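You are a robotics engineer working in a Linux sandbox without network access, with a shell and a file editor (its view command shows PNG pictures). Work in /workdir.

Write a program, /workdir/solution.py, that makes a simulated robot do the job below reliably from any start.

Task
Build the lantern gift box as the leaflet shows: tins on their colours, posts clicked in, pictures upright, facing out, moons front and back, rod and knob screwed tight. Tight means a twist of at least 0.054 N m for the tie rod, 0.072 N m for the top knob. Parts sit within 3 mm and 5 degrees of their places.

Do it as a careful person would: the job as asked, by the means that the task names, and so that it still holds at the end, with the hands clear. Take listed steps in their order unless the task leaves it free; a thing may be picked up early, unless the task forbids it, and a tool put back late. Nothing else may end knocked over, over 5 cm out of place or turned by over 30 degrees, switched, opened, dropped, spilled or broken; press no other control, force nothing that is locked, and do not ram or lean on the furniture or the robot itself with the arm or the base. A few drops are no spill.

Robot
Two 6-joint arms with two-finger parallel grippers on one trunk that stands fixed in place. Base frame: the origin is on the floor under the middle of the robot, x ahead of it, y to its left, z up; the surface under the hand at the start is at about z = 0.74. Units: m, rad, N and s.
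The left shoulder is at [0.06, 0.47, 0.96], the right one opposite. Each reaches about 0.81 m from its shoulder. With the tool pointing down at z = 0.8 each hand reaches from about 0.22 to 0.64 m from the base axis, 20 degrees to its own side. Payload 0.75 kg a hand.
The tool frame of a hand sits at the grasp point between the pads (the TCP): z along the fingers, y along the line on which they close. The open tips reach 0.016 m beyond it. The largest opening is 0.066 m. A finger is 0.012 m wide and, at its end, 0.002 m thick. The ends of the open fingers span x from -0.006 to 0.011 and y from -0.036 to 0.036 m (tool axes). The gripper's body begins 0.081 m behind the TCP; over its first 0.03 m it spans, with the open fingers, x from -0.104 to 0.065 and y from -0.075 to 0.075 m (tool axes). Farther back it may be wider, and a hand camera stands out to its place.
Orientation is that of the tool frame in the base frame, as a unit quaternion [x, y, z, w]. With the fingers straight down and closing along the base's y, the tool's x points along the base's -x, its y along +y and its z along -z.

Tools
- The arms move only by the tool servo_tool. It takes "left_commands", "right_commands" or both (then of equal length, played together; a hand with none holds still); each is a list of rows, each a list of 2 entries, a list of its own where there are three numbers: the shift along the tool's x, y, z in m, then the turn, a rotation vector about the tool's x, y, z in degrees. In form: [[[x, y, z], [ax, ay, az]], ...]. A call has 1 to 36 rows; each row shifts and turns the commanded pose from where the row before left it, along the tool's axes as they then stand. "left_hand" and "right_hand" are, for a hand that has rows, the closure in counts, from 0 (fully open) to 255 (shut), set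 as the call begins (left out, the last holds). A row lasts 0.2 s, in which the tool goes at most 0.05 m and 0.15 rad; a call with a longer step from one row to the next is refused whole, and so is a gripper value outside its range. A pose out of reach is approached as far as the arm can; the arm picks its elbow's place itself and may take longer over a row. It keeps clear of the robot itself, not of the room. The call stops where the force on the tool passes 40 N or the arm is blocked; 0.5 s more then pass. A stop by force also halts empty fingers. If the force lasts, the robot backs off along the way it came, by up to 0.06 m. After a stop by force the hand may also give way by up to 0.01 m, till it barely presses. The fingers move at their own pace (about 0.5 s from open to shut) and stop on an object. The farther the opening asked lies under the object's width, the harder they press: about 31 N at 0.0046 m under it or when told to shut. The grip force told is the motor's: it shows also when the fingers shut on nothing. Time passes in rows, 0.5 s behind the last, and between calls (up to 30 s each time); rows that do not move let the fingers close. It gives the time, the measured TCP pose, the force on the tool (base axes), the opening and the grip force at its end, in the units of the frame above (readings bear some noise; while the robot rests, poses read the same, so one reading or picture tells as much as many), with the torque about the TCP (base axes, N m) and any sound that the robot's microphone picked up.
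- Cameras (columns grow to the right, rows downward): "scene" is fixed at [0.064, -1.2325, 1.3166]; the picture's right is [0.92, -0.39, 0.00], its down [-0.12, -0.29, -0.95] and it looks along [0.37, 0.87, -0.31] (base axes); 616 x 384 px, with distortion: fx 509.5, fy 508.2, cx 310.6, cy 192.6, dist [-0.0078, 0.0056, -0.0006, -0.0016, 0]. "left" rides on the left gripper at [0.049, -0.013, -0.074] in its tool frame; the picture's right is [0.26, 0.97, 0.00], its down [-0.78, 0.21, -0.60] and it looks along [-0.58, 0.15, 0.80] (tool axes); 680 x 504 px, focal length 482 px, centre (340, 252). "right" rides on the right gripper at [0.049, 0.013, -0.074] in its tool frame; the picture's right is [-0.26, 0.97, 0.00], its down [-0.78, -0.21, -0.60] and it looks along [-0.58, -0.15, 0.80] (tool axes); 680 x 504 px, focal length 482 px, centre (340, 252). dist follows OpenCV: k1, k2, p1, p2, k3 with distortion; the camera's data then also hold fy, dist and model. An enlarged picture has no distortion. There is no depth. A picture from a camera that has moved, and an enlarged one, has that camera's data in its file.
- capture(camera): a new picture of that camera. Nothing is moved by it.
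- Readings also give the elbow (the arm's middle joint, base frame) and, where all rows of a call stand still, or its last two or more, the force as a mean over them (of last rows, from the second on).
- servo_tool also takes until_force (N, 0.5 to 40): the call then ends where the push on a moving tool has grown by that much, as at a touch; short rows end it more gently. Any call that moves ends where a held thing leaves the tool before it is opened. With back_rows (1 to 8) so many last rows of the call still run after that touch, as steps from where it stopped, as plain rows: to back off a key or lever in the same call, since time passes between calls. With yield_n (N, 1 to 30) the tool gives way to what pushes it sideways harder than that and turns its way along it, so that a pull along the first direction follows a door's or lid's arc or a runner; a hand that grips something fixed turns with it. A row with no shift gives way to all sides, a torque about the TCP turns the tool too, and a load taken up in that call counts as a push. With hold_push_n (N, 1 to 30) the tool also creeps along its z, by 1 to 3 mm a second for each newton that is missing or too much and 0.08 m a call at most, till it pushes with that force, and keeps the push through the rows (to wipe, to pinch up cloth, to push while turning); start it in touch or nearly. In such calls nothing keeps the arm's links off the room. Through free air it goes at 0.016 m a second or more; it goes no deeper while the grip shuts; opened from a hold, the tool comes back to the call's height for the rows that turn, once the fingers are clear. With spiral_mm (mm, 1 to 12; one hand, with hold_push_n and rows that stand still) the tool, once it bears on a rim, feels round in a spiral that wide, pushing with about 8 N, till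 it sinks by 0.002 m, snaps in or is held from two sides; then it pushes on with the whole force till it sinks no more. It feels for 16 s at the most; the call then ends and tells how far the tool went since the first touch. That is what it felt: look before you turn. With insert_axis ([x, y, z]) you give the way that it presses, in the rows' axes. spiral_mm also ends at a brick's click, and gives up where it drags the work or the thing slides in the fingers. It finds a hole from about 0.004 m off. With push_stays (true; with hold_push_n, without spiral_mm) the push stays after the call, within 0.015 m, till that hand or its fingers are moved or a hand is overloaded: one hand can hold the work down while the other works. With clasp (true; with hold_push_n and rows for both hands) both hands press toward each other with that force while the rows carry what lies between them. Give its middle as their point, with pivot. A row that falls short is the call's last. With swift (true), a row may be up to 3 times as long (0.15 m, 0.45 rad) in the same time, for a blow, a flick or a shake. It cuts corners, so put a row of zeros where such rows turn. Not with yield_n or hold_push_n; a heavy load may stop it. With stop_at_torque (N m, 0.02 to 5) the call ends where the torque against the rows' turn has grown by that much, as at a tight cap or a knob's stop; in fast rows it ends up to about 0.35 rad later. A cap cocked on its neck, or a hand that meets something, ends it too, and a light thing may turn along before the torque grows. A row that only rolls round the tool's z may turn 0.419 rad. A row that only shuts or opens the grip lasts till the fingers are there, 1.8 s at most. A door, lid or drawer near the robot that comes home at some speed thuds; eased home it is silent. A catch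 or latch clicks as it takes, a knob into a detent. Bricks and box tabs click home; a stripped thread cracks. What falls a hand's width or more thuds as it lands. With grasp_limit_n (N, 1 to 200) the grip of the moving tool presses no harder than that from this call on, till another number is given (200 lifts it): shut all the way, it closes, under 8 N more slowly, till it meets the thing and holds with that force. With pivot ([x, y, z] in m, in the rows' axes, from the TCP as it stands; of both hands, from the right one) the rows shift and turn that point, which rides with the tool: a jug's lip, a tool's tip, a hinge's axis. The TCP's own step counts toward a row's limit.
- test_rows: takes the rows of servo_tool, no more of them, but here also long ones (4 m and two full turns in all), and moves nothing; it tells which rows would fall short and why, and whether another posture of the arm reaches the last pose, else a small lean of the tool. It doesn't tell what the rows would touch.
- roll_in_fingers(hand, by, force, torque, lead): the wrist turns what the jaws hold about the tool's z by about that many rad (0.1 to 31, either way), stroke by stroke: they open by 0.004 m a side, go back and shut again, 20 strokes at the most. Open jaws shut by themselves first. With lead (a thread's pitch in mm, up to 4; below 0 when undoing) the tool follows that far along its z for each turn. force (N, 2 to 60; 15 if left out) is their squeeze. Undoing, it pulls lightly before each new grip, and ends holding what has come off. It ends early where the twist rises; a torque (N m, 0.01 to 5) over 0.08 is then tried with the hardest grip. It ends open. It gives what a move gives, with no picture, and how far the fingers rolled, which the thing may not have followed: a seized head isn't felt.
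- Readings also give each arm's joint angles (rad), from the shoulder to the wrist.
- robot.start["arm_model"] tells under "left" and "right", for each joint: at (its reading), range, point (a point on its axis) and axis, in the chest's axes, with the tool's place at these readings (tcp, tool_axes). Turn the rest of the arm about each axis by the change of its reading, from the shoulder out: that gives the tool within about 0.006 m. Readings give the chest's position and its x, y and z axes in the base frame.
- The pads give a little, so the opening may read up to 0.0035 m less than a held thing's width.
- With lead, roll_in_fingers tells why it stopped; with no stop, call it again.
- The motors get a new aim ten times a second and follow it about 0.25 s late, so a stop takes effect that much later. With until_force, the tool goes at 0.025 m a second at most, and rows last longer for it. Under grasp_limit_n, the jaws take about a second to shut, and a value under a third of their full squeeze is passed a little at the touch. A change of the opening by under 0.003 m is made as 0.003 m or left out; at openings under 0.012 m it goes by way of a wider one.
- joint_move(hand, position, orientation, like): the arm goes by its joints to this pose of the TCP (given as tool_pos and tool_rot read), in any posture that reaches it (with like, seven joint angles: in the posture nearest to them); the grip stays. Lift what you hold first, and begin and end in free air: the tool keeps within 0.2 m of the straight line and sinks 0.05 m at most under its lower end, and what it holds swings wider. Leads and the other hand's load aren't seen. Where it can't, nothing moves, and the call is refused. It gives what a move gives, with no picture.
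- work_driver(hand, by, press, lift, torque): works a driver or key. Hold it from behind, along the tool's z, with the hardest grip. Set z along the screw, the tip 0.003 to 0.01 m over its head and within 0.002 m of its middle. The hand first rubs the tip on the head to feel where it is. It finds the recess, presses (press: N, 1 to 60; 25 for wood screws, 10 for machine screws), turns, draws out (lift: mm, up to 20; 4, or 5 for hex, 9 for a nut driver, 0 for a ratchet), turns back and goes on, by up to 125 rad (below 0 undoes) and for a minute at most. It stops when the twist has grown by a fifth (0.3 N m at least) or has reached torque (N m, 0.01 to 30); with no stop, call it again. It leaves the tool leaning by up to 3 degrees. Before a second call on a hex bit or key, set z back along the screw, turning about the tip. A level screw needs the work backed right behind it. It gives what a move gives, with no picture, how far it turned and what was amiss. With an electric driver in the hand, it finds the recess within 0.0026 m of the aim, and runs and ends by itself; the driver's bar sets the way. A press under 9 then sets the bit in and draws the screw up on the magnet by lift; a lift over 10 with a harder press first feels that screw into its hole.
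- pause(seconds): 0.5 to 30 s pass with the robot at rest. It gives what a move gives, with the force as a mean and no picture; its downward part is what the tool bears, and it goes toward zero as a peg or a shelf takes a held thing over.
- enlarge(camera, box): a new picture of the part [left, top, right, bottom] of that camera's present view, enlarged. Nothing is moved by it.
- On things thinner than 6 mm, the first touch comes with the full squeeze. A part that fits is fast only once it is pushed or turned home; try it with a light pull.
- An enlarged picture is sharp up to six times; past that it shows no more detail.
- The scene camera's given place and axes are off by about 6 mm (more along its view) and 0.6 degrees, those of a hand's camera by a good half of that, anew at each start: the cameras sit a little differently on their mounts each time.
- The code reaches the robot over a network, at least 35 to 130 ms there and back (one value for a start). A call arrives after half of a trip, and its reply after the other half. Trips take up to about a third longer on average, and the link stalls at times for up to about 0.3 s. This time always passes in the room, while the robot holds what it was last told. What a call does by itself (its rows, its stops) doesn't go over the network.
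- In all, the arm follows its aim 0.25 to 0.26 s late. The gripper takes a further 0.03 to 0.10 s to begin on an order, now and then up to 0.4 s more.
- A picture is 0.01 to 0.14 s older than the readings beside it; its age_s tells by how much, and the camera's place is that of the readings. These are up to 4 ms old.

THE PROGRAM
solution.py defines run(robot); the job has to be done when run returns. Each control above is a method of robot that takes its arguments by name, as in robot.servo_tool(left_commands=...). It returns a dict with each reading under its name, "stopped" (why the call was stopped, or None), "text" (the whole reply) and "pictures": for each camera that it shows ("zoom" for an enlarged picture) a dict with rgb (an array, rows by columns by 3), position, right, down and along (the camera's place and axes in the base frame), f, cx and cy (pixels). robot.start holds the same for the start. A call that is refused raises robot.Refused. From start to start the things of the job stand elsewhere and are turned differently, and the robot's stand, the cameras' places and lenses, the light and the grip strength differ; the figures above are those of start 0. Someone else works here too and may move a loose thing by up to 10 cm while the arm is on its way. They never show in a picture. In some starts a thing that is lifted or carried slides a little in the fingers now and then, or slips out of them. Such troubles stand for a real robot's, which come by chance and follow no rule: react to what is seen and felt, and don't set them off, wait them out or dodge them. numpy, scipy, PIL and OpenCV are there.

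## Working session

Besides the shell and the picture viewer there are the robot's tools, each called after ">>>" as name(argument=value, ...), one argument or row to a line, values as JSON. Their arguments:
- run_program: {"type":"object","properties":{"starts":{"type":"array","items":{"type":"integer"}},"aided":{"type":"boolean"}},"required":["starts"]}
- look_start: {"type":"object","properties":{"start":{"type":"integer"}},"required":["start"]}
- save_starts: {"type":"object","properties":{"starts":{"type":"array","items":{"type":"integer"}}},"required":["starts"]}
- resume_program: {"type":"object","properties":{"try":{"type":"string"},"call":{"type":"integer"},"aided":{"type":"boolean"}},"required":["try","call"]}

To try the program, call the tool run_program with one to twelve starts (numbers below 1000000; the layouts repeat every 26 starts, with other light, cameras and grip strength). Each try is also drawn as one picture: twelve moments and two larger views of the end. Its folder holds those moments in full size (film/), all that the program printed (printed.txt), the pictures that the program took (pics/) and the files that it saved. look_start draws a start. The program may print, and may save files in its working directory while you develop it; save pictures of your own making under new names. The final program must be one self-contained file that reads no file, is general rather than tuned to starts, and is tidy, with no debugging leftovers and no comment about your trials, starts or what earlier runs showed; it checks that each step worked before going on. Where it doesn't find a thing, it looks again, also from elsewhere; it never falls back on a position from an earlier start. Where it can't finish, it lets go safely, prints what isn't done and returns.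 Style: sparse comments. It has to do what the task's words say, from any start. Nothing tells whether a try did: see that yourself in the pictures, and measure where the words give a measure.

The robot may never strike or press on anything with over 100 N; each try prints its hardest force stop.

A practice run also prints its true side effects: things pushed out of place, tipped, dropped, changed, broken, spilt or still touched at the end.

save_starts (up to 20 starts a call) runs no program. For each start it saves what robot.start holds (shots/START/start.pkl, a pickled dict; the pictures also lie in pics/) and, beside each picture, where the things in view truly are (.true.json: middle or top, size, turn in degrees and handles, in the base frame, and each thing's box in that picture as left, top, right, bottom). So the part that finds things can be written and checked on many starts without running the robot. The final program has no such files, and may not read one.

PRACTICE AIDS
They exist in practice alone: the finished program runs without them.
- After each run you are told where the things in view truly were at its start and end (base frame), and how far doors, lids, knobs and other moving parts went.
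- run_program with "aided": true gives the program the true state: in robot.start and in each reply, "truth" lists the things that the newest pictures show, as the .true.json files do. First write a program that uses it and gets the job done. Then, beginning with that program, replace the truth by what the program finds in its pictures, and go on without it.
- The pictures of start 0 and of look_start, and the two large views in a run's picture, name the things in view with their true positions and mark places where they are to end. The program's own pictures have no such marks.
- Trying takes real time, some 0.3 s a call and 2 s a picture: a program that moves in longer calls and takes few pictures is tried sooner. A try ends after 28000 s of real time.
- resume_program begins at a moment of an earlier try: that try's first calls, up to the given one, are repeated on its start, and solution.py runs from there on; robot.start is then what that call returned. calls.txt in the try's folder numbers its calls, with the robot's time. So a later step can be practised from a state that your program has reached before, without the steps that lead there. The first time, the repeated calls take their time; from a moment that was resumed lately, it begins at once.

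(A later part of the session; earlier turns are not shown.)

```bash
cd /workdir && cat src/c_parts.py src/d_arm.py
```

```text
# ---------------------------------------------------------------- the kit and the grippers (mm)

TABLE = 0.74
FEET = 0.002  # under the base (m)
CORNERS = ((1, 1), (-1, 1), (-1, -1), (1, -1))
DECK, WELL, WELL_DEPTH, SOCKET, STUD = 30.0, 29.0, 14.0, 66.0, 9.5
TIN_HEIGHT, POST_HEIGHT, TENON, ROD_HEIGHT, PANEL_HEIGHT = 84.0, 144.0, 14.0, 214.0, 128.0
KNOB_HEIGHT, KNOB_SEAT, RACK_TOP, TRAY_TOP = 35.5, 204.0, 27.0, 9.0
KNOB_MIDDLE = EZ * 0.02  # of its head (m)
FINGERTIP = np.array([0.0033, 0.0, 0.0141])  # in the tool frame (m)
# half width of eaves and skirt, height of eaves, half width, foot and top of the collar
LARGE_ROOF, SMALL_ROOF = (93.9, 80, 8.2, 21.8, 29.9, 52.0), (53.8, 27, 5.3, 15.8, 21.0, 35.1)
BLOSSOMS = ((-2.25, 38.7), (-22.5, 48.65), (24.6, 51.0), (0.0, 78.85), (-26.9, 99.15))
TIN_SLOTS = [(-75, y, 17) for y in (-102, -34, 34, 102)]
POST_SLOTS = [(0, y, 13) for y in (-104, -52, 0, 52)]
ROD_SLOT = (0, 104, 5)
PANEL_SLOTS = [(x, y, 11) for x in (80, 140) for y in (-68, 68)]


def square(half, z, x=0.0, y=0.0):
    return [(x + a * half, y + b * half, z) for a, b in CORNERS]


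def quarters():
    return [rot(EZ * k * np.pi / 2) for k in range(4)]


def ring(half, z, n=4):
    return [R @ (half, t, z) for R in quarters() for t in np.linspace(-half, half, n, endpoint=False)]


def column(z0, z1, n):
    return [(0, 0, z) for z in np.linspace(z0, z1, n)]


def base_shape():
    S = Shape().box((-85, -85, 0), (85, 85, DECK))
    S.mark("red", ring(78, DECK) + ring(55, DECK, 2)).mark("red", ring(100, DECK / 2), -1)
    S.mark("red", square(WELL, DECK - WELL_DEPTH), -3).mark("vivid", square(WELL, DECK - WELL_DEPTH), 6)
    S.outline(square(85, DECK), EZ, RED)
    for R in quarters():
        S.line(R @ (85, -85, 0), R @ (85, 85, 0), EZ, R @ EX, contrast=RED)
        S.line(R @ (85, 85, 0), R @ (85, 85, DECK), R @ (-1, -1, 0), R @ EX, R @ EY, RED)
    for a, b in CORNERS:
        S.outline(square(6.25, DECK, a * SOCKET, b * SOCKET), EZ, RED, hole=True)
        S.circle(np.array([a * WELL, b * WELL, DECK]), 20.73, RED, hole=True)
    return S.lathe([(3, DECK), (3, DECK + 8), (2, DECK + 9)], GOLD)


def rack_shape():
    S = Shape().box((-110, -140, 0), (170, 140, RACK_TOP), ANY)
    for x, y, _ in TIN_SLOTS:
        S.circle(np.array([x, y, RACK_TOP]), 21.5, ANY, hole=True)
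    return S


def tin_shape():
    S = Shape().lathe([(20, 0.4), (20, TIN_HEIGHT - 0.4)], ANY).mark("vivid", square(9, TIN_HEIGHT) + column(40, 60, 2))
    S.circle(EZ * (TIN_HEIGHT - 0.4), 19.7, ANY, rim=True)
    S.circle(EZ * 0.4, 19.7, ANY, normal=-EZ, rim=True)
    return S.band(20.1, 21.2, 23.4).band(20.1, 63.3, 65.5)


def post_shape():
    S = Shape().box((-8.87, -8.87, TENON), (8.87, 8.87, POST_HEIGHT - 0.15), DARK)
    S.box((-5.87, -5.87, 0.15), (5.87, 5.87, TENON), GOLD).mark("dark", column(50, 130, 6))
    for R in quarters():
        S.line(R @ (5.25, -2.4, POST_HEIGHT), R @ (5.25, 2.4, POST_HEIGHT), R @ -EX, EZ, contrast=GOLD)
        for s in (-1, 1):
            S.line(R @ (2.4, 2.4 * s, POST_HEIGHT), R @ (5.25, 2.4 * s, POST_HEIGHT), R @ EY * -s, EZ, contrast=GOLD)
            S.line(R @ (8.9, 2.35 * s, TENON + 2), R @ (8.9, 2.35 * s, POST_HEIGHT - 2), R @ EY * -s, R @ (0.06, s, 0), R @ (-1, s, 0), GOLD)
    return S


def rod_shape():
    S = Shape().lathe([(5.9, 0), (5.9, 197.5), (3, 201.5)], ANY).lathe([(2.9, 201.5), (2.9, 212.5)], GOLD)
    S.circle(EZ * 0, 5.7, ANY, normal=-EZ, rim=True)
    S.circle(EZ * (ROD_HEIGHT - 0.5), 2, GOLD, rim=True)
    return S.mark("gold", column(50, 190, 8))


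def panel_shape(picture=None):
    S = Shape().box((-1.5, -60.4, 0), (1.5, 60.4, PANEL_HEIGHT), ANY)

    def arc(y, z, r, angles, contrast):
        out = np.c_[0 * angles, np.cos(angles * DEG), np.sin(angles * DEG)]
        S.samples((-1.5, y, z) + r * out, np.cross(EX, out), -out, -EX, ANY, contrast)
    for s in (-1, 1):
        S.line((-1.5, 56.3 * s, 2), (-1.5, 56.3 * s, PANEL_HEIGHT - 2), EY * s, -EX, contrast=GOLD)
    if picture == "blossoms":
        for (y, z), petal in itertools.product(BLOSSOMS, range(36, 360, 72)):
            arc(y + 5.4 * np.cos(petal * DEG), z + 5.4 * np.sin(petal * DEG), 4.2, petal + np.linspace(-55, 55, 7), RED)
        return S
    if picture == "moon":
        arc(-2.25, 82.3, 27, np.arange(0, 360, 2), WARM)
    for half, margin, hole in ((53, 4.5, False), (51.3, 6.2, True)):
        S.outline([(-1.5, a * half, margin if b < 0 else PANEL_HEIGHT - margin) for a, b in CORNERS], -EX, WARM, hole)
    return S


def roof_shape(half, skirt, eave, collar, foot, top):
    S = Shape().solid(square(half, eave) + square(half, eave + 3.8) + square(collar, 0.7 * foot + 0.3 * eave))
    S.box((-collar, -collar, eave), (collar, collar, top)).box((-skirt, -skirt, 0), (skirt, skirt, eave))
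    for R in quarters():
        out = R @ EX
        S.line(R @ (half, -half, eave + 3.8), R @ (half, half, eave + 3.8), -out, EZ + 0.12 * out, contrast=RED)
        S.line(R @ (half, -half, eave), R @ (half, half, eave), EZ, out, contrast=WARM)
        S.line(R @ (collar, -collar, foot), R @ (collar, collar, foot), EZ, out, contrast=GOLD)
        S.line(R @ (collar, -collar, top), R @ (collar, collar, top), -EZ, out, contrast=GOLD)
        S.line(R @ (collar, collar, foot), R @ (collar, collar, top), R @ (-1, -1, 0), out, R @ EY, GOLD)
    S.outline(square(6.85, top), EZ, RED, hole=True)
    return S.mark("red", ring(half - 7, eave + 4) + ring(collar + 14, foot - 8, 2)).mark("red", ring(half + 9, eave), -1)


def knob_shape():
    S = Shape().lathe([(10.8, 0.2), (10.8, 13.6)], GOLD).lathe([(14.4, 13.6), (14.4, 26.2), (1.5, KNOB_HEIGHT)], GOLD)
    S.circle(EZ * 0.2, 10.8, GOLD, normal=-EZ, rim=True)
    S.circle(EZ * 13.6, 14.4, GOLD, normal=-EZ, rim=True)
    S.circle(EZ * 26.2, 14.4, GOLD, rim=True)
    return S.mark("gold", column(3, 30, 4) + square(6, 20)).mark("gold", ring(24, 17, 2) + column(-20, 54, 2), -0.6)


@functools.lru_cache(None)
def hand_shape(opening):
    """Fingers and gripper body in the tool frame."""
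    S = Shape()
    for s in (-1, 1):
        def at(*p):
            return (np.reshape(p, (-1, 3)) + [0, opening / 2, 0]) * [1, s, 1]
        A, B, C, E, F = at(8.2, -0.4, 14.1, -1.5, -0.4, 14.1, -20.85, 5, -38.5, 8.05, 2.35, 14.1, 18.6, 24.9, -38.5)
        S.solid(np.vstack([A, B, C, E, F, at(-1.5, 2.3, 14.1, 18.6, 5, -38.5, -20.8, 25, -38.5,
                                             -30, 8, -65, -30, 28, -65, 19, 8, -81, 19, 28, -81, -26, 8, -81, -26, 28, -81)]))
        S.solid(np.vstack([at(x, y, z) for y in (6, 28) for x, z in ((17, -38), (26, -44), (30, -53), (27, -63), (17, -67))]))
        for a, b, share in ((A, B, 1), (B, C, 0.6), (E, F, 0.5)):
            S.line(a, a + share * (b - a), (A + B + C + F) / 4 - a, 0.5 * EX - EZ, contrast=DARK)
    S.box((-24, -76, -103), (24, 76, -81)).box((-30, -32, -215), (40, 32, -103))
    return S.box((-105, -26, -145), (-30, 26, -86)).box((24, -22, -106), (62, 22, -88))


def camera_shape():
    return Shape().box((-9, -9, -19), (9, 9, -1))


def link_shape():
    return Shape().box((-35, -35, -25), (35, 35, 330))


def room_shape():
    """The robot's stand, the leaflet with the wall behind it, and the end of the table that others use."""
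    S = Shape().box((-300, -800, 600), (178, 800, 836)).box((750, -800, 600), (1000, 800, 1300))
    return S.box((280, 520, 600), (750, 900, 900))
# ---------------------------------------------------------------- arms

JOINTS = [0, 1, 3, 4, 5, 6]
FRICTION = np.array([5.5, 11, 5.5, 2, 2, 4]) * 1e-3  # how far each joint trails its command (rad)
STIFFNESS = np.array([110, 270, 240, 20, 37, 10])  # N m / rad
STILL = [[0.0, 0.0, 0.0], [0.0, 0.0, 0.0]]


class Chain:
    """Kinematics of one arm, with the elbow up and the wrist bent down."""

    def __init__(self, start, side):
        model = start["arm_model"][side]
        chest = frame(start["chest position"], np.array(start["chest axes"]).T)
        self.home, self.limits = np.array(model["at"])[JOINTS], np.array(model["range"])[JOINTS]
        self.points = apply(chest, np.array(model["point"])[JOINTS])
        self.axes = unit(np.array(model["axis"])[JOINTS] @ chest[:3, :3].T)
        self.tool = chest @ frame(model["tcp"], Rotation.from_matrix(np.array(model["tool_axes"]).T).as_matrix())
        self.shoulder, self.elbow, self.wrist = self.points[[1, 2, 4]]
        self.back = apply(inv(self.tool), self.wrist)
        self.lengths = norm(self.elbow - self.shoulder), norm(self.wrist - self.elbow)
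        self.sense = np.sign(self.axes[5] @ self.tool[:3, 2])

    def walk(self, q):
        """The tool's pose and each joint's point and axis."""
        R, t, points, axes = np.eye(3), np.zeros(3), [], []
        for p, a, d in zip(self.points, self.axes, q - self.home):
            points.append(R @ p + t)
            axes.append(R @ a)
            R = R @ rot(a * d)
            t = points[-1] - R @ p
        return frame(t, R) @ self.tool, np.array(points), np.array(axes)

    def pose(self, q):
        return self.walk(q)[0]

    def jacobian(self, q, at):
        _, points, axes = self.walk(q)
        return np.c_[np.cross(axes, at - points), axes].T

    def stretch(self, T):
        return norm(apply(T, self.back) - self.shoulder) / sum(self.lengths)

    def solve(self, T, roll=0.0, most=0.985):
        """The joint angles for a tool pose, with the last one near roll; None if out of reach."""
        if self.stretch(T) > most:
            return None
        a, (l1, l2), d = self.axes, self.lengths, np.zeros(6)
        now, goal = self.wrist - self.shoulder, apply(T, self.back) - self.shoulder
        bend = [np.arccos(np.clip((v @ v - l1 ** 2 - l2 ** 2) / (2 * l1 * l2), -1, 1)) for v in (now, goal)]
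        d[0], d[2] = turn_about(a[0], now, goal), bend[1] - bend[0]
        bent = self.elbow - self.shoulder + rot(a[2] * d[2]) @ (self.wrist - self.elbow)
        d[1] = turn_about(a[1], bent, rot(-a[0] * d[0]) @ goal)
        rest = (rot(a[0] * d[0]) @ rot(a[1] * (d[1] + d[2]))).T @ T[:3, :3] @ self.tool[:3, :3].T
        d[4] = angle(a[3], rest @ a[5]) - angle(a[3], a[5])
        d[3] = turn_about(a[3], rot(a[4] * d[4]) @ a[5], rest @ a[5])
        d[5] = turn_about(a[5], a[4], rot(-a[4] * d[4]) @ rot(-a[3] * d[3]) @ rest @ a[4])
        q = self.home + d
        q[5] = roll + wrap(q[5] - roll)
        spare = min(np.min(q - self.limits[:, 0]), np.min(self.limits[:, 1] - q), q[4] - 0.03, 2.17 - abs(q[3]))
        return q if spare > (0.17 if most < 0.99 else 0.1) else None


def pose_of(picture):
    axes = np.c_[picture["right"], picture["down"], picture["along"]]
    return frame(picture["position"], Rotation.from_matrix(axes).as_matrix())


class Arm:
    """An arm as it truly stands: its readings, put right by the joint offsets that the pictures show."""

    def __init__(self, robot, side):
        self.robot, self.side, self.chain = robot, side, Chain(robot.start, side)
        self.sign = 1 if side == "left" else -1
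        self.offsets, self.sag = np.zeros(6), np.zeros(6)
        self.load = self.mate = self.aimed = None
        self.snapped = False
        self.hand = Body(side + " hand")
        self.links = [Body(side + " link", link_shape()) for _ in range(2)]
        self.read(robot.start)
        self.command = self.reading.copy()
        self.mount = inv(self.chain.pose(self.reading)) @ pose_of(robot.start["pictures"][side])
        self.camera = Body(side + " camera", camera_shape(), self.mount, self.hand)
        self.bodies = [self.hand, self.camera] + self.links

    def read(self, reply):
        def get(name):
            return np.array(reply[f"{self.side}_{name}"], float)
        told = frame(get("tool_pos"), Rotation.from_quat(get("tool_rot")).as_matrix())
        q = get("joint angles")[JOINTS]
        T, sigma = self.chain.pose(q), spread(0.25, 0.08)
        J = self.chain.jacobian(q, T[:3, 3]) / sigma[:, None]
        miss = np.r_[told[:3, 3] - T[:3, 3], rotvec(told @ inv(T))] / sigma
        self.reading = q + np.linalg.solve(J.T @ J + np.eye(6) / 0.0006 ** 2, J.T @ miss)
        self.force = get("mean force" if self.side + "_mean force" in reply else "wrist_force")
        self.opening, self.torque = float(get("opening")), get("torque")
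        self.hand.shape = hand_shape(round(self.opening / MM))
        self.update()

    def update(self):
        self.q = self.reading + self.offsets
        self.hand.T, points, axes = self.chain.walk(self.q)
        for link, T in zip(self.links, self.link_poses(points, axes)):
            link.T = T

    @staticmethod
    def link_poses(points, axes):
        along = unit([points[2] - points[1], points[4] - points[2]])
        return [frame(p, np.c_[np.cross(axes[1], z), axes[1], z]) for p, z in zip(points[1:3], along)]

    def ghost(self, q):
        """The arm's bodies as they would stand at other joint angles."""
        T, points, axes = self.chain.walk(q)
        return [Body("ghost", b.shape, P) for b, P in zip(self.bodies, [T, T @ self.camera.T] + self.link_poses(points, axes))]

    @property
    def pose(self):
        return self.chain.pose(self.q)

    @property
    def wound(self):
        """How far the hand is rolled clockwise from the middle of its range."""
        return self.chain.sense * self.reading[5]

    def heading(self, point):
        """The direction from the shoulder to a point, in degrees."""
        return turn_about(EZ, EX, point - self.chain.shoulder) / DEG

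    def solve(self, T, near=None):
        q = self.chain.solve(T, (self.q if near is None else near)[5], 0.996)
        if q is None:
            raise Trouble(f"the {self.side} arm can't reach there")
        return q

    def sweep(self, poses, roll=0.0, most=0.97):
        """Joint angles for as many of these poses as the arm reaches in one go."""
        path = []
        for T in poses:
            q = self.chain.solve(T, path[-1][5] if path else roll, most)
            if q is None:
                break
            path.append(q)
        return path

    def call(self, tool, **arguments):
        SPENT[0] -= time.time()  #dbg
        try:
            self.reply = getattr(self.robot, tool)(**arguments)
        except self.robot.Refused as refusal:
            raise Trouble(f"the robot refused a move ({refusal})") from None
        SPENT[0] += time.time()  #dbg
        self.read(self.reply)
        self.mate.read(self.reply)
        self.snapped |= "snap" in self.reply["text"]
        trace(self, tool, arguments, self.reply)  #dbg
        for arm in (self, self.mate):
            if arm.load is not None and (arm.opening < 0.4 * arm.load.width or f"({arm.side} hand): the held thing left" in self.reply["text"]):
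                part, arm.load, self.aimed = arm.load, None, None
                part.attach(None)
                self.rebase()
                raise Missing(part, "slipped from the fingers")
        return self.reply

    def rebase(self):
        """After a stop the command lies at the measured pose, where the arm's weight bears on its friction."""
        self.command, self.sag = self.reading.copy(), -FRICTION * [0, 1, 1, 0, 0, 0]

    def send(self, rows, **options):
        for i in range(0, len(rows), 36):
            reply = self.call("servo_tool", **{self.side + "_commands": rows[i:i + 36]}, **options)
            if reply["stopped"] or ("out of reach" in reply["text"] and "short by 0.0 m and 0.0" not in reply["text"]):
                self.rebase()
                return reply["stopped"] or "out of reach"
        return None

    def follow(self, path, still=1, pace=1.0, extra=0.0, boldness=1.0, touching=False, **options):
        """Goes along a joint path, the commands running ahead by what friction makes each joint trail.

        When touching, the path goes on from the last one's end, however far the arm was held back from that.
        """
        rows, command = [], self.command + extra
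        last, slack = self.q, np.clip((self.command - self.reading - self.sag) / FRICTION, -1, 1)
        if touching and self.aimed is not None:
            last, slack = self.aimed
        T, travel = self.chain.pose(self.command), np.zeros(6)
        for q in path:
            step = np.where(np.abs(q - last) > 0.0009, q - last, 0)
            edge = np.where(step == 0, slack, np.sign(step) * np.maximum(boldness, np.sign(step) * slack))
            command = command + step + (edge - slack) * FRICTION
            last, slack, travel = last + step, edge, travel + np.abs(step)
            goal = self.chain.pose(command)
            rows += rows_between(T, goal, pace)
            T = goal
        stopped = self.send(rows + [STILL] * still, **options)
        self.aimed = (last, slack) if touching and not stopped else None
        if self.aimed is not None:
            self.command = command
        elif not stopped:
            slack = np.where(travel > 0.03, slack, np.clip(slack + (last - self.q) / FRICTION, -1, 1))
            self.command = self.reading + np.clip(command - self.reading, -0.06, 0.06)
            self.sag = self.command - self.reading - slack * FRICTION
        return stopped

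    def ease(self):
        """Stops pushing: the command comes back to where the arm stands."""
        command = self.reading + self.sag
        if not self.send(rows_between(self.chain.pose(self.command), self.chain.pose(command), 0.1) + [STILL]):
            self.command = command
        self.aimed = None

    def strain(self, force, at):
        """How far the joints' commands must lie beyond them to push with a force."""
        return self.chain.jacobian(self.q, at)[:3].T @ force / STIFFNESS

    def line(self, T, step=0.02):
        """The joint path that takes the tool straight to a pose."""
        start = self.pose
        change = untwist(inv(start) @ T)
        n = int(max(norm(change[:3]) / step, norm(change[3:]) / (step * 5))) + 1
        path = [self.q]
        for k in range(n):
            path.append(self.solve(blend(start, T, (k + 1) / n), path[-1]))
        return path[1:]

    def move(self, T, step=0.02, **options):
        return self.follow(self.line(T, step), **options)

    def lift(self, height, start=None, step=0.01, still=0):
        """Goes straight up from a pose, as far as the arm reaches."""
        start = self.pose if start is None else start
        heights = np.linspace(0, height, int(height / step) + 2)[1:]
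        self.follow(self.sweep([shifted(start, EZ * h) for h in heights], self.q[5], 0.996), still=max(still, 1))

    def settle(self, T, at=None, within=(1.0, 1.0, 1.5), tries=6):
        """Corrects the pose till the point `at` of the goal is met within so many mm."""
        at = T[:3, 3] if at is None else at
        goal, extra = self.solve(T), 0.0
        for n in range(tries + 1):
            miss = apply(self.pose @ inv(T), at) - at
            if n == tries or (norm(miss / MM / within) < 1 and norm(rotvec(self.pose @ inv(T))) < 1.0 * DEG):
                note("      settle", n, miss / MM, rotvec(self.pose @ inv(T)) / DEG)  #dbg
                return miss
            before = self.q
            if self.follow([goal], still=2, extra=extra, boldness=0.8):
                raise Trouble(f"the {self.side} arm met something")
            stuck = (np.abs(goal - self.q) > 0.002) & (np.abs(self.q - before) < 0.001)
            extra = stuck * np.sign(goal - self.q) * FRICTION * 0.3

    def drag(self, path):
        """Pulls something along a joint path, and then a little harder each time till it has caught up."""
        end, lead, stopped = self.chain.pose(path[-1]), np.zeros(3), self.follow(path, still=2, touching=True)
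        for _ in range(8):
            lag = (end - self.pose)[:3, 3] * [1, 1, 0]
            note("dragged", stopped, self.force, (end - self.pose)[:3, 3] / MM, rotvec(end @ inv(self.pose)) / DEG)  #dbg
            if stopped or norm(lag) < 0.0035:
                return
            lead += unit(lag) * min(norm(lag), 0.005)
            stopped = self.follow([self.solve(shifted(end, lead))], still=2, touching=True)

    def roll(self, turn, drop=0.0, pace=0.35, **options):
        """Rolls the hand about its fingers, clockwise as seen from the wrist."""
        n = int(abs(turn) / pace) + 1
        goal = self.solve(self.chain.pose(self.command) @ frame(EZ * drop, rot(EZ * turn)), self.command + self.chain.sense * turn)
        stopped = self.send([[[0.0, 0.0, drop / n], [0.0, 0.0, turn / n / DEG]]] * n, **options)
        if not stopped:
            self.command = goal
        self.aimed = None
        return stopped

    def grip(self, opening, force=200):
        counts = int(np.clip(255 * (1 - opening / 0.066), 0, 255))
        self.send([STILL] * (3 if force == 200 else 6), grasp_limit_n=force, **{self.side + "_hand": counts})

    def capture(self, keep=False):
        """A view that rides on the hand or, to be kept, stays where it was taken."""
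        CALLS[0] += 1  #dbg
        SPENT[1] -= time.time()  #dbg
        picture = self.robot.capture(camera=self.side)["pictures"][self.side]
        SPENT[1] += time.time()  #dbg
        hand, camera = self.ghost(self.q)[:2]
        return View(picture, camera, [hand]) if keep else View(picture, self.camera)


def rows_between(A, B, pace=1.0):
    change = untwist(inv(A) @ B)
    n = int(max(norm(change[:3]) / 0.045, norm(change[3:]) / 0.14) / pace) + 1
    poses = [blend(A, B, k / n) for k in range(n + 1)]
    steps = [untwist(inv(a) @ b) for a, b in zip(poses, poses[1:])]
    return [[step[:3].tolist(), (step[3:] / DEG).tolist()] for step in steps]


class Calibration:
    """Joint offsets, camera mounts and landmark poses from the places where the cameras saw the landmarks."""

    def __init__(self, arms):
        self.arms, self.sightings, self.marks = arms, [], {}
        self.mounts = {arm: (arm.camera.T.copy(), np.diag(spread((3.5, 3.5, 5), 0.35) ** 2)) for arm in arms}

    def add(self, arm, body, covariance):
        mark = self.marks.setdefault(body, Body(body.name, T=body.pose.copy()))
        self.sightings.append((arm, arm.reading.copy(), mark, inv(body.pose) @ arm.camera.pose, covariance))

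    def knows(self, arm):
        return any(sighting[0] is arm for sighting in self.sightings)

    def count(self, arm, body):
        return sum(sighting[0] is arm and sighting[2] is self.marks.get(body) for sighting in self.sightings)

    def forget(self, body):
        """What was seen of the body still counts, but says nothing of where it is from now on."""
        self.marks.pop(body, None)

    def solve(self):
        marks = list(dict.fromkeys(s[2] for s in self.sightings))
        size = 24 + 6 * len(marks)
        for _ in range(5):
            H, g, misses = np.zeros((size, size)), np.zeros(size), []

            def term(miss, covariance, blocks, robust=False):
                J, W = np.zeros((6, size)), np.linalg.inv(covariance)
                for i, block in blocks:
                    J[:, i:i + 6] = block
                W = W / (1 + robust * miss @ W @ miss / 20)
                H[:] += J.T @ W @ J
                g[:] -= J.T @ W @ miss
            for k, arm in enumerate(self.arms):
                mount, covariance = self.mounts[arm]
                term(arm.offsets, np.diag(np.array([1.2, 1, 1, 2.5, 2.5, 3]) * DEG) ** 2, [(12 * k, np.eye(6))])
                term(untwist(inv(mount) @ arm.camera.T), covariance, [(12 * k + 6, np.eye(6))])
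            for k, mark in enumerate(marks):
                flat = level(*mark.place[:2], TABLE + FEET * (mark.name == "base"), yaw_of(mark.T))
                term(untwist(inv(flat) @ mark.T), np.diag(spread((500, 500, 1), (0.1, 0.1, 90)) ** 2), [(24 + 6 * k, np.eye(6))])
            for arm, reading, mark, seen, covariance in self.sightings:
                q = reading + arm.offsets
                camera = arm.chain.pose(q) @ arm.camera.T
                J = np.kron(np.eye(2), camera[:3, :3].T) @ arm.chain.jacobian(q, camera[:3, 3])
                noise = covariance + J @ J.T * 0.0006 ** 2 + np.diag(spread(0.15, 0.02) ** 2)
                miss, i = untwist(inv(mark.T @ seen) @ camera), 12 * self.arms.index(arm)
                term(miss, noise, [(i, J), (i + 6, np.eye(6)), (24 + 6 * marks.index(mark), -adjoint(inv(seen)))], _ > 1)
                misses.append(miss @ np.linalg.solve(noise, miss))  #dbg
            steps = np.linalg.solve(H, g).reshape(-1, 6)
            for k, arm in enumerate(self.arms):
                arm.offsets = arm.offsets + steps[2 * k]
                arm.camera.T = arm.camera.T @ twist(steps[2 * k + 1])
            for mark, step in zip(marks, steps[4:]):
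                mark.T = mark.T @ twist(step)
        self.misses = np.array(misses)  #dbg
        for arm in self.arms:
            arm.update()
        for body, mark in self.marks.items():
            body.T = mark.T.copy()
```

```bash
cd /workdir && cat src/e_cell.py
```

```text
# ---------------------------------------------------------------- moving about and looking

class Cell:
    """Both arms and the things around them."""

    def __init__(self, robot):
        self.left, self.right = self.arms = Arm(robot, "left"), Arm(robot, "right")
        self.left.mate, self.right.mate = self.right, self.left
        self.calibration = Calibration(self.arms)
        self.room = Body("room", room_shape())
        self.things = []
        self.dice, self.stray = np.random.default_rng(0), 0.0

    @property
    def scene(self):
        return [self.room] + self.things + self.left.bodies + self.right.bodies

    def gap(self, arm, q, ignore=(), opening=None, limit=0.03, load=True, ghosts=()):
        """How near the arm, at these joint angles, and its load come to anything else."""
        T, points, axes = arm.chain.walk(q)
        hand = arm.hand.shape if opening is None else hand_shape(round(opening / MM))
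        clouds = [apply(T, hand.skin), apply(T @ arm.camera.T, arm.camera.shape.skin)]
        if load and arm.load is not None:
            clouds.append(apply(T @ arm.load.T, arm.load.shape.skin))
        clouds += [apply(pose, link.shape.skin[::3]) for pose, link in zip(arm.link_poses(points, axes), arm.links)]
        others = [b for b in [*self.things, self.room, *arm.mate.bodies, *ghosts] if b is not arm.load and b not in ignore]
        poses = [b.pose for b in others]
        middles = np.array([apply(pose, b.shape.ball[0]) for b, pose in zip(others, poses)])
        radii = np.array([b.shape.ball[1] for b in others])
        for P in clouds:
            lo, hi = P.min(0), P.max(0)
            limit = min(limit, lo[2] - TABLE)
            apart = np.linalg.norm(np.maximum(0, np.maximum(lo - middles, middles - hi)), axis=1) - radii
            for i in np.flatnonzero(apart < limit + 0.02):
                more = 0.015 if others[i] in arm.mate.bodies or others[i] in ghosts else 0.0
                limit = others[i].shape.gap(apply(inv(poses[i]), P), limit + more) - more
        return limit

    def room_for(self, body, pose, limit):
        """How near a body would come to other things at this pose."""
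        return min(other.shape.gap(apply(inv(other.pose) @ pose, body.shape.skin), limit)
                   for other in self.things + [self.room] if not other.rides_on(body))

    def whim(self):
        """Breaks near ties another way each time that a step is tried again."""
        return 0.15 * self.stray * self.dice.uniform()

    def route(self, arm, goal, margin=0.022):
        """A joint path to the goal that keeps clear of everything."""
        start = arm.q
        ends = [(arm.chain.pose(q)[:3, 3], self.gap(arm, q)) for q in (start, goal)]
        if min(self.gap(arm, goal, self.things), 0.01) < min(self.gap(arm, goal, self.things + arm.mate.bodies), 0.01):
            return None

        def leg(a, b):
            n = int(np.abs((b - a) * [0.6, 0.6, 0.5, 0.3, 0.3, 0.14]).sum() / 0.03) + 1
            return [a + (b - a) * (k + 1) / n for k in range(n)]

        @functools.lru_cache(None)
        def free(a, b):
            path = leg(np.array(a), np.array(b))
            for q in path[1::2] + path[::2]:
                p = arm.chain.pose(q)[:3, 3]
                need = min([margin] + [gap - 0.3 * abs(gap) - 0.001 + 0.15 * norm((p - end) * [1, 1, 0.2]) for end, gap in ends])
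                if self.gap(arm, q, limit=margin + 1e-6) < need:
                    return False
            return True

        def raised(q, height, aside=(0, 0, 0)):
            T = shifted(arm.chain.pose(q), EZ * height + aside)
            inward = unit((arm.chain.shoulder - T[:3, 3]) * [1, 1, 0])
            upright = frame(T[:3, 3], swing(T[:3, 2], -EZ) @ T[:3, :3])
            for back, righted in itertools.product(np.arange(0, 0.2, 0.01), (0, 0.5, 1) if arm.chain.stretch(T) < 0.9 else (0,)):
                found = arm.chain.solve(shifted(blend(T, upright, righted), inward * back), q[5])
                if found is not None:
                    return found
            return q

        def ways():
            yield []
            heights = (0, 0.05, 0.1, 0.16, 0.23)
            for a, b in sorted(itertools.product(heights, heights), key=sum)[1:]:
                yield [raised(q, h) for q, h in ((start, a), (goal, b)) if h]
            for n in range(240):
                (a, b, c), asides = self.dice.choice(heights, 3), self.dice.normal(0, 0.09, (3, 3)) * [1, 1, 0]
                middle = raised(start + self.dice.uniform() * (goal - start), c, asides[2])
                yield [raised(start, a, asides[0] * a * n / 30), middle, raised(goal, b, asides[1] * b * n / 30)]

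        for vias in ways():
            stops = [start] + vias + [goal]
            if all(free(tuple(a), tuple(b)) for a, b in zip(stops, stops[1:])):
                return list(zip(stops, stops[1:]))
        return None

    def back_off(self, arm):
        """Lifts the hand, and what it holds, straight up till it is clear."""
        path = [arm.q]
        while len(path) < 22 and self.gap(arm, path[-1], arm.mate.bodies) < 0.011:
            q = arm.chain.solve(shifted(arm.pose, EZ * 0.01 * len(path)), arm.q[5], 0.99)
            if q is None:
                break
            path.append(q)
        if len(path) > 1:
            arm.follow(path[1:], still=2)

    def rest(self, arm):
        goal = arm.solve(frame((0.3, 0.4 * arm.sign, 1.08), aim(-0.2 * arm.sign)), np.zeros(6))
        if np.abs(goal - arm.q).max() > 0.08:
            self.travel(arm, goal, 0, False)

    def travel(self, arm, goal, still=3, make_way=True):
        if goal is arm.q:
            return
        legs, path = self.route(arm, goal), []
        if legs is None and make_way:
            self.rest(arm.mate)
            legs = self.route(arm, goal) or self.route(arm, goal, 0.012)
        if legs is None:
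            raise Trouble(f"no free way for the {arm.side} arm")
        for a, b in legs:
            poses = [arm.chain.pose(a + (b - a) * s) for s in np.linspace(0, 1, 7)]
            n = int(6 * max(np.linalg.norm(untwist(inv(A) @ B).reshape(2, 3) / [[0.04], [0.125]], axis=1).max()
                            for A, B in zip(poses, poses[1:]))) + 1
            path += [a + (b - a) * (k + 1) / n for k in range(n)] + [b]
        if arm.follow(path, still=still):
            raise Trouble(f"the {arm.side} arm met something on its way")

    def viewpoint(self, arm, points, azimuths, distances=(0.27,), tilts=(10, 0, 25, 40), hidden=(), ghosts=(), stay=False):
        """Joint angles from which the arm's camera sees most of the points, for the first azimuths that serve."""
        points = np.reshape(points, (-1, 3))
        hand = Body("hand", arm.hand.shape)
        lens = View({"rgb": np.zeros((504, 680, 3), np.uint8), "f": 482.0, "cx": 340.0, "cy": 252.0}, Body("lens", None, arm.camera.T, hand))
        blockers = [b for b in [hand, self.room, *self.things, *arm.mate.bodies] if b not in hidden and b is not arm.load]
        options = [(0.0, arm.q)] if stay and norm(arm.camera.place - points.mean(0)) < max(distances) else []
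        for (i, azimuth), (j, distance), (k, tilt) in itertools.product(*map(enumerate, (azimuths, distances, tilts))):
            R = aim((azimuth + self.stray) * DEG, tilt * DEG)
            q = arm.chain.solve(frame(points.mean(0) - R @ apply(arm.camera.T, EZ * distance), R), 0.0, 0.97)
            if q is not None:
                options.append((0.05 + 0.15 * i / len(azimuths) + 0.04 * j + 0.01 * k, q))
        best = (-np.inf, None)
        for cost, q in sorted(options, key=lambda o: o[0]):
            if 1 - cost > best[0]:
                hand.T = arm.chain.pose(q)
                score = (lens.clear(points, blockers, margin=0.002) & lens.inside(lens.project(points), 35)).mean() - cost
                if score > best[0] and self.gap(arm, q, ghosts=ghosts) >= 0.022:
                    best = (score, q)
        if best[1] is None:
            raise NoView(f"the {arm.side} hand finds no place to look from")
        note("   viewpoint", round(best[0], 2), best[1] is arm.q, (arm.chain.pose(best[1]) @ arm.camera.T)[:3, 2:].T)  #dbg
        return best[1]

    def candidates(self, views, body, scene, stances, region, step, count=3):
        """The poses within a region where the pictures' colours suit the body, and what stands in it, best."""
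        parts = [part for part in self.family(body) if part is not body] + [body]
        marks = [(colour, apply(inv(body.pose) @ part.pose, P), weight) for part in parts for colour, P, weight in part.shape.marks]
        if not marks:
            return
        (x0, x1), (y0, y1) = region
        places = np.array(list(itertools.product(np.arange(x0, x1, step), np.arange(y0, y1, step), [0.0])))
        others = [other for other in scene if other not in parts]
        score = sum(view.scan(marks, others, stances, places, TABLE + 0.03) for view in views) / len(views)
        for other in others:
            if other in self.things:
                score[:, other.shape.distances(apply(inv(other.pose), places + EZ * (TABLE + 0.02))) < 0.4 * body.shape.ball[1]] = -1
        for _ in range(count):
            k, i = np.unravel_index(score.argmax(), score.shape)
            note("   candidate", body.name, round(score[k, i], 2), places[i] + stances[k][:3, 3], round(yaw_of(stances[k]) / DEG))  #dbg
            if score[k, i] < 0.15:
                return
            yield shifted(stances[k], places[i])
            score[:, np.linalg.norm(places - places[i], axis=1) < 3 * step] = -1

    def align(self, view, body, targets, scene, reach):
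        """Turns a body about the camera so that the targets' edges lie roughly on the picture's."""
        rolls = np.arange(-6, 7, 1.5) * DEG if reach > 45 else (0.0,)
        shift, roll = view.slide(targets, scene, reach, rolls)
        turn = rot(np.array([-shift[1], shift[0], 0]) / view.f) @ rot(EZ * roll)
        camera = view.camera.pose
        body.T = rigid(body.T @ inv(body.pose) @ camera @ frame(R=turn) @ inv(camera) @ body.pose)

    def sight(self, arm, view, body, targets, reach=15, least=0.5, hidden=()):
        """Measures a landmark from the camera and hands that to the calibration."""
        before, scene = body.T.copy(), [other for other in self.scene if other not in hidden]
        self.align(view, body, targets, scene, reach)
        loose = Loose(body, 20, 5, inv(body.pose) @ arm.camera.pose)
        fit = Fit([view], targets, [loose], scene, (12, 8, 5, 3, 2))
        hits, share = fit.support()
        good = hits > 60 and share > least
        note("   sight", arm.side, body.name, hits, round(share, 2), untwist(inv(before) @ body.T) / spread(1, 1))  #dbg
        snap(view, targets, scene, "sight")  #dbg
        moved = norm(body.place - before[:3, 3]) > (np.inf, 0.03, 0.008)[min(self.calibration.count(arm, body), 2)]
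        if good and not moved:
            self.calibration.add(arm, body, fit.covariance(body))
        body.T = before
        if good and moved:
            raise Missing(body)
        return good

    def measure_mount(self, arm, views):
        """Finds the camera's place on the hand from where the open fingers show."""
        before, starts = arm.camera.T, []
        for depth in np.arange(-0.012, 0.013, 0.004):
            arm.camera.T = arm.mount @ frame(EZ * depth)
            shift = np.median([view.slide([arm.hand], [], 60)[0] for view in views], 0)
            starts.append(arm.camera.T @ frame(np.r_[-shift / views[0].f * (0.1 - depth), 0]))
        loose = Loose(arm.camera, (3.5, 3.5, 5), 0.35)
        fit = best_fit(views, [arm.hand], [loose], [], starts, (8, 5, 3, 2, 1.5), 3)
        note("   mount", arm.side, untwist(inv(arm.mount) @ arm.camera.T) / spread(1, 1), fit.support(), fit.fits)  #dbg
        if fit.support()[1] > 0.8:
            self.calibration.mounts[arm] = arm.camera.T.copy(), fit.covariance(arm.camera) + np.diag(spread(0.3, 0.1) ** 2)
        else:
            arm.camera.T = before

    def look(self, arm, points, azimuths, distances, tilts=(10, 0, 25, 40), hidden=(), keep=False):
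        self.travel(arm, self.viewpoint(arm, points, azimuths, distances, tilts, hidden), still=4)
        return arm.capture(keep)

    def choose(self, arm, part, options, opening, lift, release=None, good=0.007):
        """Of the options (cost, tool pose on the part, place for the part), the cheapest that the arm reaches with room to spare."""
        known = {}

        def check(T, height, opening, ignore=()):
            key = T.tobytes()
            if key not in known:
                poses = [arm.chain.solve(shifted(T, EZ * h), 0.0, 0.98) for h in (0, height)]
                known[key] = None
                if all(q is not None for q in poses):
                    strain = 8 * abs(poses[0][3]) + 5 * abs(poses[0][5]) + 500 * max(0, arm.chain.stretch(shifted(T, EZ * height)) - 0.95)
                    known[key] = strain, functools.cache(lambda: min(self.gap(arm, q, [*ignore, *arm.mate.bodies], opening, good, load=False)
                                                                     for q in (poses[0], (3 * poses[0] + poses[1]) / 4)))
            return known[key]

        ranked = []
        for cost, G, place in options:
            pick = check(part.pose @ G, lift[0], opening)
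            put = pick and (place is None and (0.0, lambda: good) or check(place @ G, lift[1], release or opening, (part,)))
            if put:
                ranked.append((cost + pick[0] + put[0], pick[1], put[1], G, place))
        best = (np.inf, None)
        for cost, pick, put, G, place in sorted(ranked, key=lambda o: o[0]):
            if cost >= best[0]:
                break
            if cost + 10000 * (good - pick()) < best[0]:
                room = min(pick(), put())
                if room > 0.001 and cost + 10000 * (good - room) < best[0]:
                    best = (cost + 10000 * (good - room), (G, place))
                    chosen = (round(cost), round(room / MM, 1), len(ranked))  #dbg
        if best[1] is None:
            raise Trouble(f"no way to take the {part.name}")
        note("   choose", part.name, chosen, "pick z", (part.pose @ best[1][0])[:3, 2], "at", best[1][0][:3, 3] / MM)  #dbg
        return best[1]

    def family(self, body, but=()):
        return [other for other in self.things if other.rides_on(body) and other.name not in but]

    def watch(self, arm, part, floor=0.0):
        """Fits a held part and the box to both hands' pictures, also on the guess that either has slid; gives how well the part fits."""
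        views, base, scene = [arm.mate.capture(), arm.capture()], self.base, self.scene
        self.calibration.forget(base)
        base.T = level(*base.place, yaw_of(base.T))
        box, before = self.family(base, ("tin", "panel")), (part.T, base.T)
        in_hand = Loose(part, (4, 0.8, 4), (1.2, 4, 0.8), inv(part.T) @ frame(EZ * 0.008))
        on_table = [Loose(base, (3, 3, 1), (0.2, 0.2, 2)), Loose(arm.mate.hand, 1, 0.2)]
        best_fit(views, box, on_table, scene, [base.T] + on_table[0].guesses(views, box, scene, (14, 14, 0), (0, 0, 7), 7))
        starts = [part.T] + in_hand.guesses(views, [part], scene, (7, 0, 7), (0, 6, 0), 6, 2)
        part.T = shifted(part.T, arm.pose[2, :3] * -0.008)
        starts += in_hand.guesses(views, [part], scene, (16, 0, 16), (0, 20, 0), 10, 3)
        lowest = (base.pose @ part.goal)[2, 3] + floor - 0.003
        best_fit(views, [part], [in_hand], scene, starts, possible=lambda: part.place[2] > lowest)
        fit = Fit(views, [part] + box, [in_hand] + on_table, scene, (5, 3, 2))
        box_share, part_share = fit.support(box)[1], fit.support([part])[1]
        self.stats = [fit.support([part], v) for v in views], fit.support([part]), fit.support(box), best_fit.fits  #dbg
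        note("   watch", part.name, [(h, round(s, 2)) for b in ([part], box) for v in views for h, s in [fit.support(b, v)]], best_fit.fits, untwist(before[0] @ inv(part.T)) / spread(1, 1), untwist(inv(before[1]) @ self.base.T) / spread(1, 1))  #dbg
        for view in views: snap(view, [part] + box, self.scene, "watch")  #dbg
        arm.mate.update()
        if box_share < 0.3:
            part.T, base.T = before
            raise Missing(base)
        return part_share
```

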